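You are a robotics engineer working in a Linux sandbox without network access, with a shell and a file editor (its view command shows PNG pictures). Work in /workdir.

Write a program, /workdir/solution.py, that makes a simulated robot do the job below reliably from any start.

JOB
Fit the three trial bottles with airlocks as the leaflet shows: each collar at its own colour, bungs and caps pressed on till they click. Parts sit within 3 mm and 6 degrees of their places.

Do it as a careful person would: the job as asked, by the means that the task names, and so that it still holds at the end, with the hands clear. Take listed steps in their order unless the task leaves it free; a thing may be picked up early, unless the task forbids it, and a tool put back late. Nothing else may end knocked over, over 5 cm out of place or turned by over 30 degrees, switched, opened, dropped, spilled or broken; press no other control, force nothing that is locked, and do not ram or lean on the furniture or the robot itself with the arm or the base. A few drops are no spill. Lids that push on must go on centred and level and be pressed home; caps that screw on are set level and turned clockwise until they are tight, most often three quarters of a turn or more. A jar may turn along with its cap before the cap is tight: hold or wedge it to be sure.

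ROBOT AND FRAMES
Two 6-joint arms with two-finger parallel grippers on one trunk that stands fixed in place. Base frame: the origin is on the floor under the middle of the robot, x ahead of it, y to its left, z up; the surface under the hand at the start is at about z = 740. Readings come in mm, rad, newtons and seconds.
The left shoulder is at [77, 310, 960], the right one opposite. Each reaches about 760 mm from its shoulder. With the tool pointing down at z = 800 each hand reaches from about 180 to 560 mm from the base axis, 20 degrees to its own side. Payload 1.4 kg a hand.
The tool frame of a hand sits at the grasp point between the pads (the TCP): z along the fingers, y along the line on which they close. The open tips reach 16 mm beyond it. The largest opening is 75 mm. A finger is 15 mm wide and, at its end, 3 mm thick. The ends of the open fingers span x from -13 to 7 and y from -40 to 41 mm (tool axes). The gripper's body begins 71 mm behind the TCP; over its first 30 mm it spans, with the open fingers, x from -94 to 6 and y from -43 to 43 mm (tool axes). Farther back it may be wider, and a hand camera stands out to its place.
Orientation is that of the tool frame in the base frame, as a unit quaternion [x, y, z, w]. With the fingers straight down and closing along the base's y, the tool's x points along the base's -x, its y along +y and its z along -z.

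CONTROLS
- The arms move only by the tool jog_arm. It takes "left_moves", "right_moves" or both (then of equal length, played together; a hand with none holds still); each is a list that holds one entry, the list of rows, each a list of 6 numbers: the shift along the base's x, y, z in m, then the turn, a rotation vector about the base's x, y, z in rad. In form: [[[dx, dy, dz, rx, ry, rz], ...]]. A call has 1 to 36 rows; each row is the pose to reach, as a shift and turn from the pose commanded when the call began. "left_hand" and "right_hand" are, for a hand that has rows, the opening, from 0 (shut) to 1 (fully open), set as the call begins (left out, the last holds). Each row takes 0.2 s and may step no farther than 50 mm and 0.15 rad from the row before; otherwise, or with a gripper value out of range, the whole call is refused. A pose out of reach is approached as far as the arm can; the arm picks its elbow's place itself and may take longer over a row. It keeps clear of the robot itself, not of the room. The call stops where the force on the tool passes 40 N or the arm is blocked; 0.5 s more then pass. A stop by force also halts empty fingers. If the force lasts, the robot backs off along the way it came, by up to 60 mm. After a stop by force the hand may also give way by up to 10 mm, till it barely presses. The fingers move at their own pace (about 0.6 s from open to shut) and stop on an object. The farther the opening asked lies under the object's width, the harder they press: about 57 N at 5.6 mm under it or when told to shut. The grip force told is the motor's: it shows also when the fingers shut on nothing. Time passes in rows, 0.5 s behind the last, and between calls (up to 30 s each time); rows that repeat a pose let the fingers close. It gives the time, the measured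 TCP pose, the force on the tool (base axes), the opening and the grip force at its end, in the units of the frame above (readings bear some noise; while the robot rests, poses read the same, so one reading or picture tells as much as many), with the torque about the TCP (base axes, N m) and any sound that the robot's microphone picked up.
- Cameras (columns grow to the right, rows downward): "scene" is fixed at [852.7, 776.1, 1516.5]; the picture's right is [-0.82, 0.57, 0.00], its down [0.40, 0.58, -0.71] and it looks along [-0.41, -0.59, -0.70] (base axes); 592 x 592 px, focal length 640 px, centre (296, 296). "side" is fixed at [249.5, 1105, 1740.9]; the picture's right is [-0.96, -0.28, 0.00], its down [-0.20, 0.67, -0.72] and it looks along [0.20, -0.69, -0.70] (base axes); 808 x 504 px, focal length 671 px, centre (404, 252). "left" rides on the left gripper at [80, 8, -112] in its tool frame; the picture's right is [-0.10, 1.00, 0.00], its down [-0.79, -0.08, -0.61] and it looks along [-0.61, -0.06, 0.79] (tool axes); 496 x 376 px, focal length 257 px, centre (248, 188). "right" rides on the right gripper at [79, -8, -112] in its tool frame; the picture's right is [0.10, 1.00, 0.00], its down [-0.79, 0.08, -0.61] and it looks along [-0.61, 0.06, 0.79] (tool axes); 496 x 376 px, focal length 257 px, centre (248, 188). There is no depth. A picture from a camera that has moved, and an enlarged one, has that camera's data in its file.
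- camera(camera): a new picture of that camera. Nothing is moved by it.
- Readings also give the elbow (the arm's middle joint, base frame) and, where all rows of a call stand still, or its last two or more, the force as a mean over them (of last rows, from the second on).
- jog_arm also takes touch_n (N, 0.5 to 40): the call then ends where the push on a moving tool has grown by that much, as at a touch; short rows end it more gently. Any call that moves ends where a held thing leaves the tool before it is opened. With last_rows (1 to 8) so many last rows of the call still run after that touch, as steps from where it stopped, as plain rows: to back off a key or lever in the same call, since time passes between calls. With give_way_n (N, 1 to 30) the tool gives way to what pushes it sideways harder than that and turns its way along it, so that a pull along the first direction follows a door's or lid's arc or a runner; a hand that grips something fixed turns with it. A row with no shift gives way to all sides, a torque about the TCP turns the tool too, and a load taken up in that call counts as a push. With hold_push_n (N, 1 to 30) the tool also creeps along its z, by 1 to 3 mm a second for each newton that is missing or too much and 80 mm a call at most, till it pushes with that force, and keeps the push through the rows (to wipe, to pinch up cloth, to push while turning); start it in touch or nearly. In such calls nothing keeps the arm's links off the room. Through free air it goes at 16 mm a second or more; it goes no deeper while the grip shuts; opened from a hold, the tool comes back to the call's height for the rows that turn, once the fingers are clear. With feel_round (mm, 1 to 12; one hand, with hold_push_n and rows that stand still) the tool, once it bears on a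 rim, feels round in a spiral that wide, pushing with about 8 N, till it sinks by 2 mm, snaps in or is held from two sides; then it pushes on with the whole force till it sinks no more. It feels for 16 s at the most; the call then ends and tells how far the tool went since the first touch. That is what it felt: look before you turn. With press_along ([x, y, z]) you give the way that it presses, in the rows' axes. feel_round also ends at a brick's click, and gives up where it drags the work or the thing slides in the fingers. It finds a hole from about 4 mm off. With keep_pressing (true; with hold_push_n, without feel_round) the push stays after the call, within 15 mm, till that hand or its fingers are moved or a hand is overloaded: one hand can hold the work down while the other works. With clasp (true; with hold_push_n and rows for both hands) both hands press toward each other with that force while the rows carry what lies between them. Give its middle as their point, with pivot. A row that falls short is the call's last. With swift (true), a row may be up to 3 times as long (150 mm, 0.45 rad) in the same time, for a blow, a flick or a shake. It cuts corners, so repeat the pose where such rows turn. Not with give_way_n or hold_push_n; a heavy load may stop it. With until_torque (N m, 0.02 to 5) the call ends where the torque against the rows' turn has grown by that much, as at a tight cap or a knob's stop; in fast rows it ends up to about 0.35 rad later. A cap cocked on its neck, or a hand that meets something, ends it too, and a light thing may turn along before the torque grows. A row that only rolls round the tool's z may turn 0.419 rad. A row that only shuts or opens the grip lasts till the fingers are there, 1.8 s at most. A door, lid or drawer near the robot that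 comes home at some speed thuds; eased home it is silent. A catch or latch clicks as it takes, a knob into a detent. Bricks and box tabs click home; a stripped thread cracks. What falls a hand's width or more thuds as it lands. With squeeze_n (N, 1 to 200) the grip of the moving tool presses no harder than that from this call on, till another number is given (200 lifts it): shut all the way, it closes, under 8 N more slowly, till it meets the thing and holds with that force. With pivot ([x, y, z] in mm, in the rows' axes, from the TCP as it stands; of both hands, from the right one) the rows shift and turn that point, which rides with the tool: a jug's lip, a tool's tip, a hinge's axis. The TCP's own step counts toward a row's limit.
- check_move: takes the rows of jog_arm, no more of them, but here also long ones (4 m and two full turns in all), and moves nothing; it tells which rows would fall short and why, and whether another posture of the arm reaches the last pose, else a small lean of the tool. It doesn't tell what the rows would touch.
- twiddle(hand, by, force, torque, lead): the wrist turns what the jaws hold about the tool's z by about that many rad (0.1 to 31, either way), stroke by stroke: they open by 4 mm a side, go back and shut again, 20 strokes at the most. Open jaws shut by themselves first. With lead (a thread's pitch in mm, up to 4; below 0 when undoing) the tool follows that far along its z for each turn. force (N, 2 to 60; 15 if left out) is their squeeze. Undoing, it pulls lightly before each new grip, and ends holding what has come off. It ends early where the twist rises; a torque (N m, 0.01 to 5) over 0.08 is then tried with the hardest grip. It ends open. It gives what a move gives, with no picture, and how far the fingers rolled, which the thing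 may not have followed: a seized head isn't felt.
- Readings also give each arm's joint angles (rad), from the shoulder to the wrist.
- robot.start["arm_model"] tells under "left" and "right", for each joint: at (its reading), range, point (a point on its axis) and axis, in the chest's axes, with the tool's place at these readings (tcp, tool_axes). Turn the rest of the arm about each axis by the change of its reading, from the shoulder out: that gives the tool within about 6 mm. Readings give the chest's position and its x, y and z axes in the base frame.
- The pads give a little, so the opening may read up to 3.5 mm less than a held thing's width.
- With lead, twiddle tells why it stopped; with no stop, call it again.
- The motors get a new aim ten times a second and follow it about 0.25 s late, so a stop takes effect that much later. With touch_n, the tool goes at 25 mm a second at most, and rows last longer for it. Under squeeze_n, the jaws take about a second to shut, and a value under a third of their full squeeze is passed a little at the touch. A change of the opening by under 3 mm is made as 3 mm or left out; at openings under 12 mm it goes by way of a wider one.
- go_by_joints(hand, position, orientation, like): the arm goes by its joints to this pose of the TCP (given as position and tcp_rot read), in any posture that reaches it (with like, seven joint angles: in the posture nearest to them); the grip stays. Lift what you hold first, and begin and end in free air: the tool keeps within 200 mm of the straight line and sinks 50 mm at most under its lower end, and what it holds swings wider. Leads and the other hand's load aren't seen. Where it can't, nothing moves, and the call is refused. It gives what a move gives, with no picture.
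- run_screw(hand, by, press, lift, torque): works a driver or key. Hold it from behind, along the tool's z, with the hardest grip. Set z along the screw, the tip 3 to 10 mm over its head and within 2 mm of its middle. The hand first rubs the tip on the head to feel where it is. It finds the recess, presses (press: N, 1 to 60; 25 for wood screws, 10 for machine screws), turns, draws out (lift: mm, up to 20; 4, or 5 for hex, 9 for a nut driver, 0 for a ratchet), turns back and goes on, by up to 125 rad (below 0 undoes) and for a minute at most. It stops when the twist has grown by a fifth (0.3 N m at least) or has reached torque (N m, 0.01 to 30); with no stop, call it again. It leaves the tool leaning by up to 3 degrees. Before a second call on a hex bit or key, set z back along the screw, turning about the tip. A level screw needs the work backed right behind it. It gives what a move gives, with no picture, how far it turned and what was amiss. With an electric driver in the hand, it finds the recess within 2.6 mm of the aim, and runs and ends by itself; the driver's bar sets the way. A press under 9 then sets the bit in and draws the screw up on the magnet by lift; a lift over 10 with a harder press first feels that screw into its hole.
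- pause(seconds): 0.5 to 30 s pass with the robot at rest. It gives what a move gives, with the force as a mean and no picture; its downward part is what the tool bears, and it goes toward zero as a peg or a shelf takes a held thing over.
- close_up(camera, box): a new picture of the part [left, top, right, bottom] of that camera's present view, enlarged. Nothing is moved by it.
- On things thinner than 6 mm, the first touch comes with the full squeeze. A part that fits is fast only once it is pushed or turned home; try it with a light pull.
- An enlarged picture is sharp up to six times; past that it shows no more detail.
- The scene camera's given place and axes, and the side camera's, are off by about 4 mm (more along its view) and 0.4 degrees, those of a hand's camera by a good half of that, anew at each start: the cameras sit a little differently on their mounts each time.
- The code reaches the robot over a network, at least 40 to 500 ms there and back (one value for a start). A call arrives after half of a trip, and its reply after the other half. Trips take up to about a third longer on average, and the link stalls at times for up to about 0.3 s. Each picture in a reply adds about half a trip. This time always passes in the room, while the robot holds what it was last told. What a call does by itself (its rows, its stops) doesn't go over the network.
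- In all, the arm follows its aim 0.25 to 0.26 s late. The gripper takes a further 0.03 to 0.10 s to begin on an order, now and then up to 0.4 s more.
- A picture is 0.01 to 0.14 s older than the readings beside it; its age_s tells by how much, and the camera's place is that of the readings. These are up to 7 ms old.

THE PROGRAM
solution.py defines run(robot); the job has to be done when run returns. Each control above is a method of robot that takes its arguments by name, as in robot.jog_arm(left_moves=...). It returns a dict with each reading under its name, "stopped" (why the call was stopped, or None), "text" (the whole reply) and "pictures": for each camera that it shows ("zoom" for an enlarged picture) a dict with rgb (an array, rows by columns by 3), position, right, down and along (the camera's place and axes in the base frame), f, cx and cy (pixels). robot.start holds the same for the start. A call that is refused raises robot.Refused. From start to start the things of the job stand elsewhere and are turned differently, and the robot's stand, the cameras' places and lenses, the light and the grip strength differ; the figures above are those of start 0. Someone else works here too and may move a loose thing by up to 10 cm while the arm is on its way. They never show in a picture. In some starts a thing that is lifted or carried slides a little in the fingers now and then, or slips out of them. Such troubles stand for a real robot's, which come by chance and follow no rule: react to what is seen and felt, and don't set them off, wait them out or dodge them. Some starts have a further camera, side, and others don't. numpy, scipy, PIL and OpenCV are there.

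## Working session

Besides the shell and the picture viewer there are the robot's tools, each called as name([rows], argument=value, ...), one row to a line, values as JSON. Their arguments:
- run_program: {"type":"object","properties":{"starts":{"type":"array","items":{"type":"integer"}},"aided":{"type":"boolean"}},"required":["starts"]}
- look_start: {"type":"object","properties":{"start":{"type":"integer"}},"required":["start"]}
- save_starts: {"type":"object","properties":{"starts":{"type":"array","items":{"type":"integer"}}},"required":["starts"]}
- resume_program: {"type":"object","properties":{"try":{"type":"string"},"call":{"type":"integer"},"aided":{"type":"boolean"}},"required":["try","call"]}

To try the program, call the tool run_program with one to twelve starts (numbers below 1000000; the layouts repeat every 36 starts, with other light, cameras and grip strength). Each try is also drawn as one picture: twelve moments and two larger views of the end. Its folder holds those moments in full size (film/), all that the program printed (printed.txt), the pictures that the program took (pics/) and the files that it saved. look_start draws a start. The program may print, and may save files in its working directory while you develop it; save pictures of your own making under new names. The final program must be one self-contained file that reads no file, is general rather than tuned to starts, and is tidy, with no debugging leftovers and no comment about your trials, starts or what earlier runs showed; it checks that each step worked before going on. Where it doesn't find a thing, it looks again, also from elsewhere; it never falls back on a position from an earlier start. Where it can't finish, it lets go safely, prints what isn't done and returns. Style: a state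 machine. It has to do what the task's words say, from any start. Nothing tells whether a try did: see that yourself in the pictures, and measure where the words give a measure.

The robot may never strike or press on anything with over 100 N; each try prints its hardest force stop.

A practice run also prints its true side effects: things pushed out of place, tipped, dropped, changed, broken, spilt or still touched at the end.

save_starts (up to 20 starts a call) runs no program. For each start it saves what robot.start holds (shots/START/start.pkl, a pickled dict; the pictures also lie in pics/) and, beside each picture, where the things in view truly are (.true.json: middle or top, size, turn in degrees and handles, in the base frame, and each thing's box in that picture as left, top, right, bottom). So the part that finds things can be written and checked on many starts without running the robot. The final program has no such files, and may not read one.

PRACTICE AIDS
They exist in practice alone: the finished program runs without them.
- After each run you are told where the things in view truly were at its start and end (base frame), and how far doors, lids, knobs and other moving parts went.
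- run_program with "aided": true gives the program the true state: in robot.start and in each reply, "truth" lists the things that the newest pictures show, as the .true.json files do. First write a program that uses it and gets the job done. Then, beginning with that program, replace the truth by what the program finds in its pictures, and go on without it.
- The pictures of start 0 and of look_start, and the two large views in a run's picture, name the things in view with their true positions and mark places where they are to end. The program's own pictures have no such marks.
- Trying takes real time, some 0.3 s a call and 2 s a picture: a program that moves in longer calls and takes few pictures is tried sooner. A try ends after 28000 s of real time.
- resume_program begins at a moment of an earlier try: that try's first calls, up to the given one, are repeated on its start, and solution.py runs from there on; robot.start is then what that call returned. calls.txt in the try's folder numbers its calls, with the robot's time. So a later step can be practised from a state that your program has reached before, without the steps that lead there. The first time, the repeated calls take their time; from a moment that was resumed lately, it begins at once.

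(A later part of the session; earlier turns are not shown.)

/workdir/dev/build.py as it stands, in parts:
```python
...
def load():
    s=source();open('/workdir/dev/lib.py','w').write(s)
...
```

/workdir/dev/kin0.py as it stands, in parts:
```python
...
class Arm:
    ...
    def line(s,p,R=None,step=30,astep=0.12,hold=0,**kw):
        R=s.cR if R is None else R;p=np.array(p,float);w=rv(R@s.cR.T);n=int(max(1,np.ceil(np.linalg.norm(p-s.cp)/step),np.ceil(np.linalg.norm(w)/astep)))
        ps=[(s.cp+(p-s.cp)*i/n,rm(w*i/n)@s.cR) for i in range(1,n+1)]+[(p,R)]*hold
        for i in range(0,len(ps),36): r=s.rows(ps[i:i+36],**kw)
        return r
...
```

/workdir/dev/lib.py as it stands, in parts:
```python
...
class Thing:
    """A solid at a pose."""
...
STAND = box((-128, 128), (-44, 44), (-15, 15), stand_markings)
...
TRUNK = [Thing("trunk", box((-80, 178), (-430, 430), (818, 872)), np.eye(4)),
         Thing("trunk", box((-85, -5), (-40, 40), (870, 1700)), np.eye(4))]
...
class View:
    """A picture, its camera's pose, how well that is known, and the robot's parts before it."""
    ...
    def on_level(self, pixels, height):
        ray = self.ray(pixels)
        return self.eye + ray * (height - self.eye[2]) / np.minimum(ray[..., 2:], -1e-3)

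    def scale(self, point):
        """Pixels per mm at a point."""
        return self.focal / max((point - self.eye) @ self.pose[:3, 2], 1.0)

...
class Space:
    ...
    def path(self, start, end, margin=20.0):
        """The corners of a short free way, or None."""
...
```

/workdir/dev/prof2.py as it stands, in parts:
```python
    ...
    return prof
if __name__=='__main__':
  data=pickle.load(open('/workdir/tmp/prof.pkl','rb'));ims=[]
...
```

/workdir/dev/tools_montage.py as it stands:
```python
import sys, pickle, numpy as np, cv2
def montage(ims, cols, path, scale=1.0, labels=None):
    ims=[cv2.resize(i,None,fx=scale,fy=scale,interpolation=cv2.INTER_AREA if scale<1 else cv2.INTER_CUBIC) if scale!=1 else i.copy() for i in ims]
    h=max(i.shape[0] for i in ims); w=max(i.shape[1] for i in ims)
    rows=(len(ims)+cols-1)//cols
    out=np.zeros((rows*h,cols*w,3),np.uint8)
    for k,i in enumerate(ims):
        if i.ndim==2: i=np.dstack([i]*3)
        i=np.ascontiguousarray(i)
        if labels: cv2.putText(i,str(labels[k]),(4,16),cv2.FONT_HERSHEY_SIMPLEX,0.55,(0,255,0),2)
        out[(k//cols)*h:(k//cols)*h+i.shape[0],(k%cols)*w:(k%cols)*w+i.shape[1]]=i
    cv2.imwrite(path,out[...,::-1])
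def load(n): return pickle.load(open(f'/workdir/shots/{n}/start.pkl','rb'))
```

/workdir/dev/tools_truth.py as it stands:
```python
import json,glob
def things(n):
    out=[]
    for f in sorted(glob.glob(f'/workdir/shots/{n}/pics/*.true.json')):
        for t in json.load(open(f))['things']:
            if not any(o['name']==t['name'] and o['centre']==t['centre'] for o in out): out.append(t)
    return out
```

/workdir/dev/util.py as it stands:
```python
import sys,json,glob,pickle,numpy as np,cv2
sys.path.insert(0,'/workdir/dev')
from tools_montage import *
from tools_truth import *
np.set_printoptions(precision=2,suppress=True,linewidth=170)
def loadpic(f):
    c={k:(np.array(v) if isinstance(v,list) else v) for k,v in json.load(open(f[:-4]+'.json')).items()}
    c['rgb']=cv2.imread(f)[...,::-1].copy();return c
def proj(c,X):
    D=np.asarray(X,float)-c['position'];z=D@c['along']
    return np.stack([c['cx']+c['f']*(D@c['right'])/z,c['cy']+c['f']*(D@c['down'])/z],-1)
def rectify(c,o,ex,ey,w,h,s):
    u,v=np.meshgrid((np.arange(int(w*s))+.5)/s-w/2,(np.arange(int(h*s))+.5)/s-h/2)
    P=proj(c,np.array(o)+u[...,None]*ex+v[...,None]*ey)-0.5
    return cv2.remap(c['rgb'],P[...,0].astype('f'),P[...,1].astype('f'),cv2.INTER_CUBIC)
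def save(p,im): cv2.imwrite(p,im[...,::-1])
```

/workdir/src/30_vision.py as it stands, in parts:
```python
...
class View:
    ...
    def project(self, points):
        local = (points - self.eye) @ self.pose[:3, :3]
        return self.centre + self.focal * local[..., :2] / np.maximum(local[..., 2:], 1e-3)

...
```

```bash
cd /workdir/runs; for d in 011*; do echo $d; grep -v "  move" $d/out.txt; done
```

```text
011_start18
scene 0.8019427971569592 0.7882729566419109 [506.26 169.81 749.06] [0. 0. 1.] [507.58 174.46 755.  ] [-0.07  0.44  0.71  0.03 -0.16 -0.02]
side 0.7896464029008862 0.7600095630238454 [505.18 168.53 753.34] [0.01 0.   1.  ] [507.58 174.46 755.  ] [-0.48  1.12 -0.26  0.35 -0.52 -0.42]
left 192 [33 12 21 14 36 15 30  9 22]
mount True [-0.37 -2.16 -0.56]
[ 21.   7. 104.  59.  39.  35.] 0.76 1996 [ 9.68 -6.45  5.71  0.39 -2.24 -0.8 ] 3.2s
[-72.  12. 124.  50. -54.  83.] 0.81 1883 [-5.76  1.54 -5.96  0.34  1.47 -0.17] 2.7s
[ -39.   14.   84.   72.  -27. -109.] 0.75 1532 [ 4.83  8.93 -6.08  1.11 -1.46  1.27] 2.9s
[ -6. -43. 150.  27.   8. -63.] 0.73 1634 [-0.12 -0.65  1.56 -0.19  0.31 -0.04] 2.5s
[-25.  19.  69.  81.  -7. 102.] 0.82 1505 [ 3.38 -1.38  1.57  0.48 -0.92 -0.15] 0.2s
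[ 41.   0. 138.  36.  54. -98.] 0.80 1933 [ 1.6   0.47 -0.12 -0.82 -1.09  0.  ] 0.3s
[-24.  -7. 129.  31.  -4. 109.] 0.82 1673 [ 0.81 -1.07 -1.39 -0.25 -1.17 -0.15] 0.2s
errors [-0.21  0.08  0.36  0.28 -0.61 -0.39  0.31  0.53  0.06 -0.11 -0.42  1.99  0.47 -0.19  0.81  0.85 -0.21]
right 80 [ 5  3  5  7 14  6 19  7 14]
mount True [1.53 0.35 0.29]
[ 14.  37.  82.  38. -49.  40.] 0.72 1996 [15.55  5.12 11.15  1.88 -4.06 -1.5 ] 3.3s
[  73.   50.   45.   72.   37. -111.] 0.77 1871 [ 1.19 -6.61 16.28 -0.08 -0.7  -0.14] 2.7s
[ 68.  19.  99.  29.  34. 112.] 0.74 1673 [ 1.81 -3.86  2.92 -0.2   0.37 -0.65] 2.7s
[ 47.   3. 124.   7.  -3. -74.] 0.73 1883 [ 3.24  0.09 -0.76 -0.06 -0.39 -0.1 ] 2.6s
[48. 45. 36. 73.  1.  3.] 0.73 1996 [-0.22  3.05 -1.87 -0.46  0.4  -0.19] 0.3s
[ 25.   9. 127.  -3. -29.  76.] 0.66 1922 [-0.85 -0.74  1.01 -0.3   0.72 -0.03] 0.3s
[ 27.  26.  82.  45. -31. -82.] 0.87 1641 [-1.9   1.48  0.03 -0.23  0.05  0.17] 0.3s
errors [-0.2   0.42  0.01  1.08 -0.71 -0.79  1.35  0.44  0.03 -1.56 -0.4   2.45 -0.85 -0.65  0.99  0.77  0.25]
011_start2
scene 0.7271700197194745 0.7938409331262405 [491.85 149.04 745.53] [-0.01  0.    1.  ] [495.09 152.9  755.  ] [1.44 0.44 0.9  0.08 0.82 0.06]
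side 0.8138124090153643 0.7756825607068822 [474.29 153.71 753.68] [ 0.   -0.01  1.  ] [495.09 152.9  755.  ] [ 2.53  0.62  0.51 -0.72 -1.15  0.4 ]
left 197 [39 12 24 17 28 21 22 14 20]
mount True [ 0.26 -1.6  -0.37]
[  37.   14.  119.   54.   52. -105.] 0.70 1883 [-23.18   3.86  -8.7    1.81  -0.87  -1.2 ] 3.1s
[-71.  34.  90.  77. -49.  87.] 0.84 1696 [ -5.74 -15.57   1.19  -2.65  -0.61  -0.2 ] 2.7s
[  8.  39.  67.  80.  38. 100.] 0.66 1813 [ 0.65 -0.6  -0.4  -0.14 -0.14  0.16] 2.7s
[-39.  -3. 127.  28. -30. -80.] 0.82 1517 [ 2.98 -0.2   0.66 -0.36 -0.52  0.32] 2.5s
[ -0. -29. 136.  38.  21.  65.] 0.73 1817 [ 1.12  1.82 -1.05  0.2   0.04  0.03] 0.3s
[ -10.   29.   71.   73.    4. -108.] 0.82 1299 [-0.83 -1.01 -0.82  0.53  0.53 -0.02] 0.3s
[-29.  22.  66.  80.  -8.  23.] 0.74 1883 [ 0.49 -0.01 -0.25  0.12 -0.   -0.1 ] 0.2s
errors [ 0.72  0.11  0.13  0.39  0.72 -0.18  2.07 -0.08 -0.2   0.6  -0.7  -0.21  0.8  -1.13  0.12  0.07 -0.31]
right 97 [ 0  0  0  1 20 11 27  6 32]
mount True [-0.01 -0.85 -0.85]
[ 13.  20. 112.  17. -45. 106.] 0.80 1996 [-13.05   6.12  -0.58   0.37  -4.09   0.75] 3.3s
[  74.   41.   59.   67.   37. -110.] 0.90 1797 [ 0.85 -0.67 16.94 -0.59 -0.76  0.73] 2.7s
[  24.   10.  113.   22.  -33. -110.] 0.87 1996 [ 0.91  0.29  3.01 -0.48 -0.48  0.  ] 2.6s
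[68. 27. 78. 50. 33. 87.] 0.69 1996 [-0.61  2.76  1.2   0.28  0.38 -0.02] 2.7s
[  68.    5.  127.    7.   28. -103.] 0.87 1715 [ 1.92 -1.21  0.45 -0.1   0.44 -0.17] 0.3s
[ 50.  -6. 144. -12.   8. 106.] 0.80 1996 [ 2.43  0.97 -2.59 -0.18 -0.29 -0.09] 0.2s
[ 42.  53.  35.  68. -11. -24.] 0.80 1766 [ 0.63  1.48  2.38  1.19  0.18 -0.28] 0.4s
errors [ 0.02  0.61 -0.38  0.75 -0.94  0.81  2.66 -0.48 -0.22 -0.69 -1.35  0.53  0.1  -0.34  0.63 -0.16  0.03]
011_start21
scene 0.8405112707524821 0.7017664109838104 [508.09 103.03 758.22] [ 0.01 -0.    1.  ] [509.16 100.87 755.  ] [-0.44 -0.02 -0.52 -0.   -0.4  -0.23]
side 0.8360605281947745 0.7267276180082701 [522.93  94.43 752.53] [0.   0.04 1.  ] [509.16 100.87 755.  ] [-2.37 -1.31  1.2   1.34  0.47  0.29]
left 178 [30  7 18 13 31 16 32 11 20]
mount True [-0.63  2.87  0.27]
[ 28.  25. 106.  56.  54. -81.] 0.72 1883 [ 6.2  -5.75 -4.99 -0.53  1.8  -0.28] 3.2s
[-71.  15. 110.  51. -48.  46.] 0.81 1735 [ 6.26  4.62  0.11  0.17 -0.36 -0.06] 2.7s
[ -32.  -50.  165.   12.  -12. -110.] 0.75 1902 [ 5.76  1.46 -2.36 -0.51 -0.96  0.28] 2.9s
[-9. 40. 56. 79. 26. 80.] 0.71 1704 [-1.32  4.13  0.63  0.37  0.58 -0.42] 2.6s
[-23. -39. 151.  21.   3.  74.] 0.71 1614 [ 0.29  1.66  1.94  0.8   0.43 -0.16] 0.2s
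[ -40.   26.   82.   62.  -27. -110.] 0.76 1750 [-0.68  0.28 -0.5   0.45  1.05 -0.45] 0.3s
[-13.  -1. 102.  53.  11. -21.] 0.74 1692 [ 0.43 -0.12  0.03 -0.19 -0.07 -0.15] 0.3s
errors [ 0.12  0.03 -0.13 -0.43  0.43 -0.17 -1.58  0.04  0.15  0.81 -0.53  0.24 -0.63 -0.18 -0.71 -0.08  0.22]
right 107 [ 0  0  1  4 25 11 26 10 30]
mount True [-1.53  1.75 -0.48]
[  5.  23. 108.  27. -49.  95.] 0.73 1996 [ 9.17  4.75 -3.85 -1.1  -2.26  1.09] 3.3s
[  81.   31.   98.   39.   53. -105.] 0.89 1735 [ 2.72  1.87  4.46  0.39 -0.96  0.24] 2.8s
[ 54.  54.  34.  77.  25. 100.] 0.71 1996 [ 4.32 -2.8   3.67  0.34  0.09 -0.49] 2.8s
[ 17.  42.  50.  75. -36. -69.] 0.86 1996 [ 1.14 -1.66 -0.95 -0.03  0.17  0.07] 2.7s
[ 36.  -8. 133.   9. -11. -82.] 0.83 1996 [ 0.1   1.77  0.75 -0.18  0.17  0.24] 0.2s
[ 63.   4. 117.  23.  32. 107.] 0.63 1996 [-1.02  2.85  1.31  0.61  0.44 -0.11] 0.3s
[ 51.  22.  75.  55.   9. -24.] 0.74 1941 [ 1.04 -1.65 -1.84  0.64  0.64 -0.04] 0.3s
errors [-0.47  0.36 -0.66  0.38 -0.69  0.47 -0.56 -0.37 -0.06 -0.54  0.12  1.94  1.13 -1.08 -1.09  0.86 -0.36]
011_start33
scene 0.8022901351006095 0.7409568330710781 [290.37 208.94 744.92] [-0.    0.01  1.  ] [296.26 199.35 755.  ] [ 1.05 -2.16  0.36  0.88  0.28 -0.02]
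side 0.7650695301723057 0.7618144496457789 [306.16 197.34 731.42] [-0.02  0.05  1.  ] [296.26 199.35 755.  ] [ 1.06 -1.2   5.21  1.38  0.77 -1.63]
left 218 [18 11 20 14 49 17 47  8 34]
mount True [-2.58 -0.13 -0.08]
[ 38.   9. 121.  69.  33. -37.] 0.76 1832 [-10.7   34.32 -14.01   2.57  -3.04  -1.21] 3.2s
[-94. -33. 149.  66. -34.  45.] 0.65 1338 [ 2.98 -5.38  8.36  0.32 -0.56 -0.08] 2.7s
[ -29.  -44.  123.   80.   -6. -107.] 0.66 1299 [-0.85  0.53  1.51  0.65 -0.04 -0.04] 2.7s
[-17. -47. 125.  82.   6. 107.] 0.64 1299 [-0.84  0.51  1.59  1.01 -0.15 -0.02] 2.7s
not found [-48.4   16.98  93.2   80.11 -13.79  16.62]
[ 32. -72. 156.  74.  27. -91.] 0.74 1268 [-1.39 -0.01 -0.73  0.12 -0.57  0.2 ] 0.3s
[-33. -70. 153.  60.  -7.  -9.] 0.77 688 [ 3.08 -3.86 -2.31 -0.96  0.17  0.43] 0.3s
errors [ 0.47 -1.1   0.41  1.12  1.04 -0.25  2.2  -1.29 -0.54  0.27 -0.19  0.16 -0.1  -0.42 -2.22 -1.12  0.01]
right 9 [0 0 5 2 0 0 1 0 1]
mount True [ 1.32 -2.52  0.84]
[ 82.   2. 108.  38.  22.  31.] 0.76 1151 [ 0.07 10.02 -3.41 -1.84 -0.16  1.76] 3.1s
[ 77.  -8. 123.  27.  13. -22.] 0.74 1688 [-0.88  0.31 -1.23 -0.11  0.21  0.08] 2.8s
[  83.    1.  110.   40.   20. -107.] 0.81 1019 [-3.53  4.37 -4.13  1.37 -0.21  0.53] 2.7s
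[  83.    1.  110.   40.   20. -107.] 0.78 968 [ 1.01  1.95 -3.8   1.27 -0.14  0.12] 2.6s
[  83.    1.  110.   40.   20. -107.] 0.78 976 [ 0.27  2.05 -3.7   1.19 -0.01  0.13] 0.2s
[  83.    1.  110.   40.   20. -107.] 0.81 980 [-0.66  1.99 -3.1   0.85  0.16  0.29] 0.2s
[  83.    1.  110.   40.   20. -107.] 0.78 961 [-0.21  1.8  -2.87  0.78  0.07  0.15] 0.3s
errors [-1.48 -0.41 -0.22 -0.09 -0.4   0.32 -0.85 -1.01 -0.21 -0.02 -1.17  3.43 -0.36 -0.01 -1.45  0.34  0.16]
```

```bash
cd /workdir/dev; cat > data.py <<'E'
from util import *
from lib import *
from prof import draw,crop
def loadrun(d):
    keep,S,arms=pickle.load(open(f'/workdir/runs/{d}/data.pkl','rb'));V=[]
    for k,n,pic,pose,scr in keep:
        v=View(pic,pose);v.screens=scr+TRUNK;v.kind,v.cam=k,n;v.doubt=2.0 if n in('left','right') else 2.5;V.append(v)
    return V,Thing('stand',STAND,S),arms
RUNS=sorted(os.path.basename(d[:-9]) for d in glob.glob('/workdir/runs/01[0-2]*/data.pkl')) if (os:=__import__('os')) else 0
E
cat > v1.py <<'E'
from data import *
V,S,_=loadrun('011_start2')
T=[v for v in V if v.kind=='tile'];print([(v.cam,round(v.scale(v.on_level(v.size/2,745)),1)) for v in T])
montage([v.rgb for v in T[:18]],6,'/workdir/tmp/a.png',.55)
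montage([v.rgb for v in T[18:]],6,'/workdir/tmp/b.png',.4)
E
python3 v1.py
```

```text
[('left', np.float64(1.6)), ('left', np.float64(1.8)), ('left', np.float64(2.1)), ('left', np.float64(1.5)), ('left', np.float64(1.8)), ('left', np.float64(2.1)), ('left', np.float64(1.2)), ('left', np.float64(1.8)), ('left', np.float64(2.4)), ('right', np.float64(2.0)), ('right', np.float64(1.8)), ('right', np.float64(1.7)), ('right', np.float64(2.1)), ('right', np.float64(1.8)), ('right', np.float64(1.6)), ('right', np.float64(2.4)), ('right', np.float64(1.8)), ('right', np.float64(1.3)), ('scene', np.float64(1.3)), ('scene', np.float64(1.3)), ('scene', np.float64(1.3)), ('scene', np.float64(1.3)), ('scene', np.float64(1.3)), ('scene', np.float64(1.0)), ('side', np.float64(1.1)), ('side', np.float64(1.3)), ('side', np.float64(1.4)), ('side', np.float64(1.2)), ('side', np.float64(1.4)), ('side', np.float64(1.5))]
```

View /workdir/tmp/a.png

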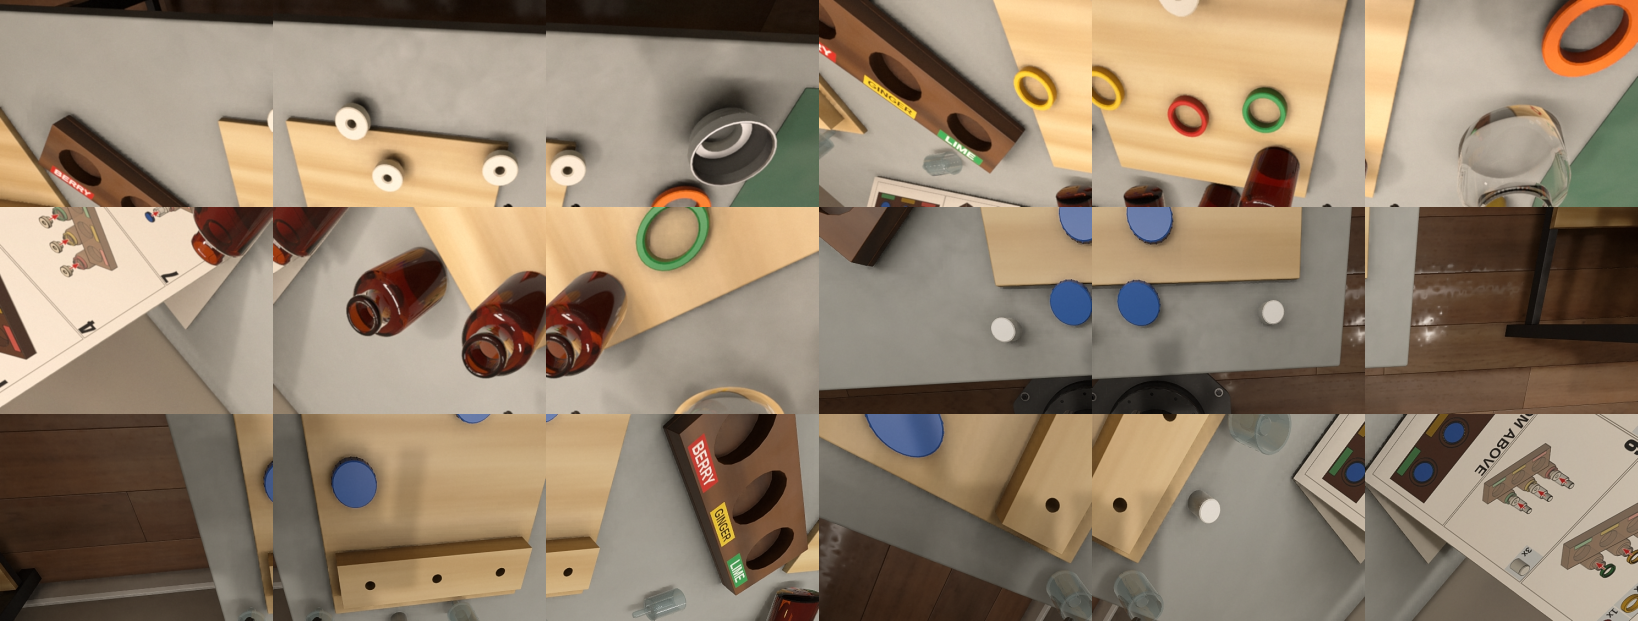

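View /workdir/tmp/b.png

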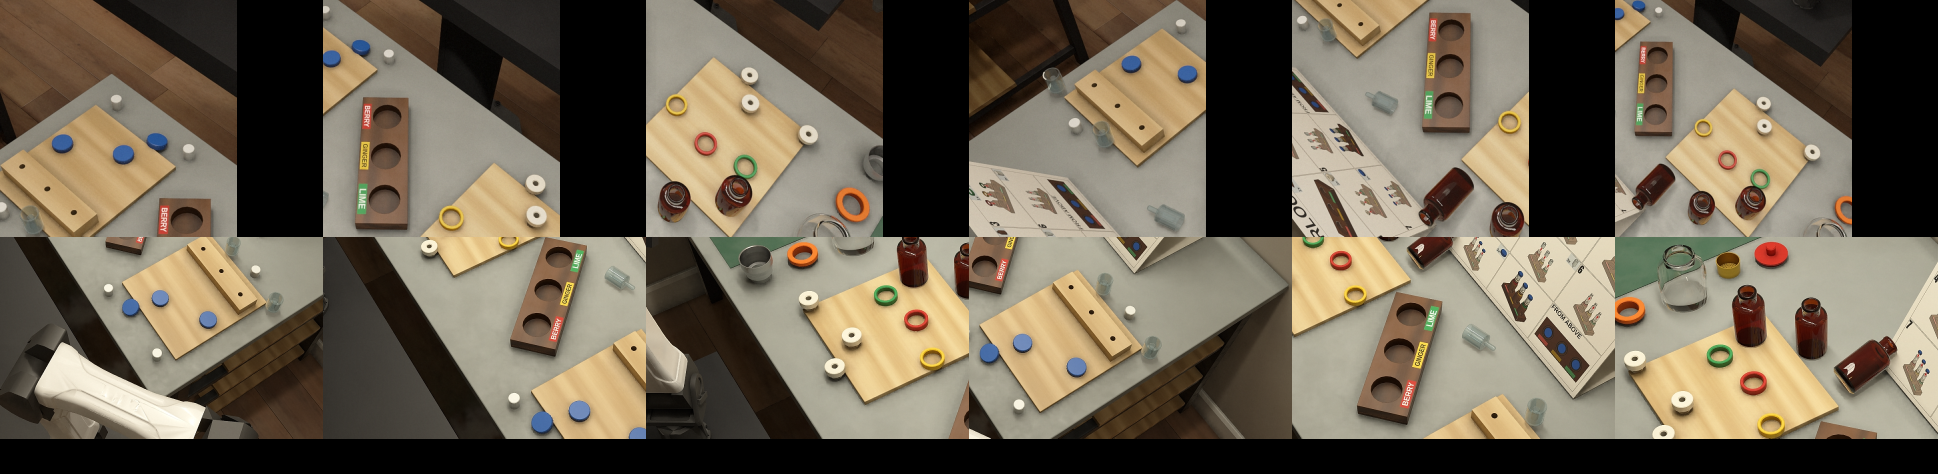

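```bash
cd /workdir/dev; cat > m1.py <<'E'
from data import *
def plan(V,z,x0,x1,y0,y1,s):
    g=np.stack(np.meshgrid(np.arange(x1,x0,-1/s),np.arange(y1,y0,-1/s),indexing='ij'),-1);g=np.dstack([g,np.full(g.shape[:2],z)]);out=np.zeros(g.shape,'uint8')
    for v in V:
        u=v.project(g);m=((u>1)&(u<v.size-1)).all(-1);out[m]=cv2.remap(v.rgb,(u-.5).astype('f'),None,cv2.INTER_LINEAR)[m]
    for x in range(int(x0//50*50+50),int(x1),50): r=int((x1-x)*s);cv2.line(out,(0,r),(10,r),(255,0,0));cv2.putText(out,str(x),(12,r+4),0,.4,(255,0,0))
    for y in range(int(y0//50*50+50),int(y1),50): c=int((y1-y)*s);cv2.line(out,(c,0),(c,10),(255,0,0));cv2.putText(out,str(y),(c-12,22),0,.4,(255,0,0))
    return out
if __name__=='__main__':
  V,S,_=loadrun('011_start2');ims=[]
  for cam in('scene','side'):
    W=[v for v in V if v.cam==cam and v.kind=='full']+[v for v in V if v.cam==cam and v.kind=='tile']
    ims.append(plan(W,750,220,1020,-320,880,1))
  montage(ims,1,'/workdir/tmp/a.png')
E
python3 m1.py
```

```text
(no output)
```

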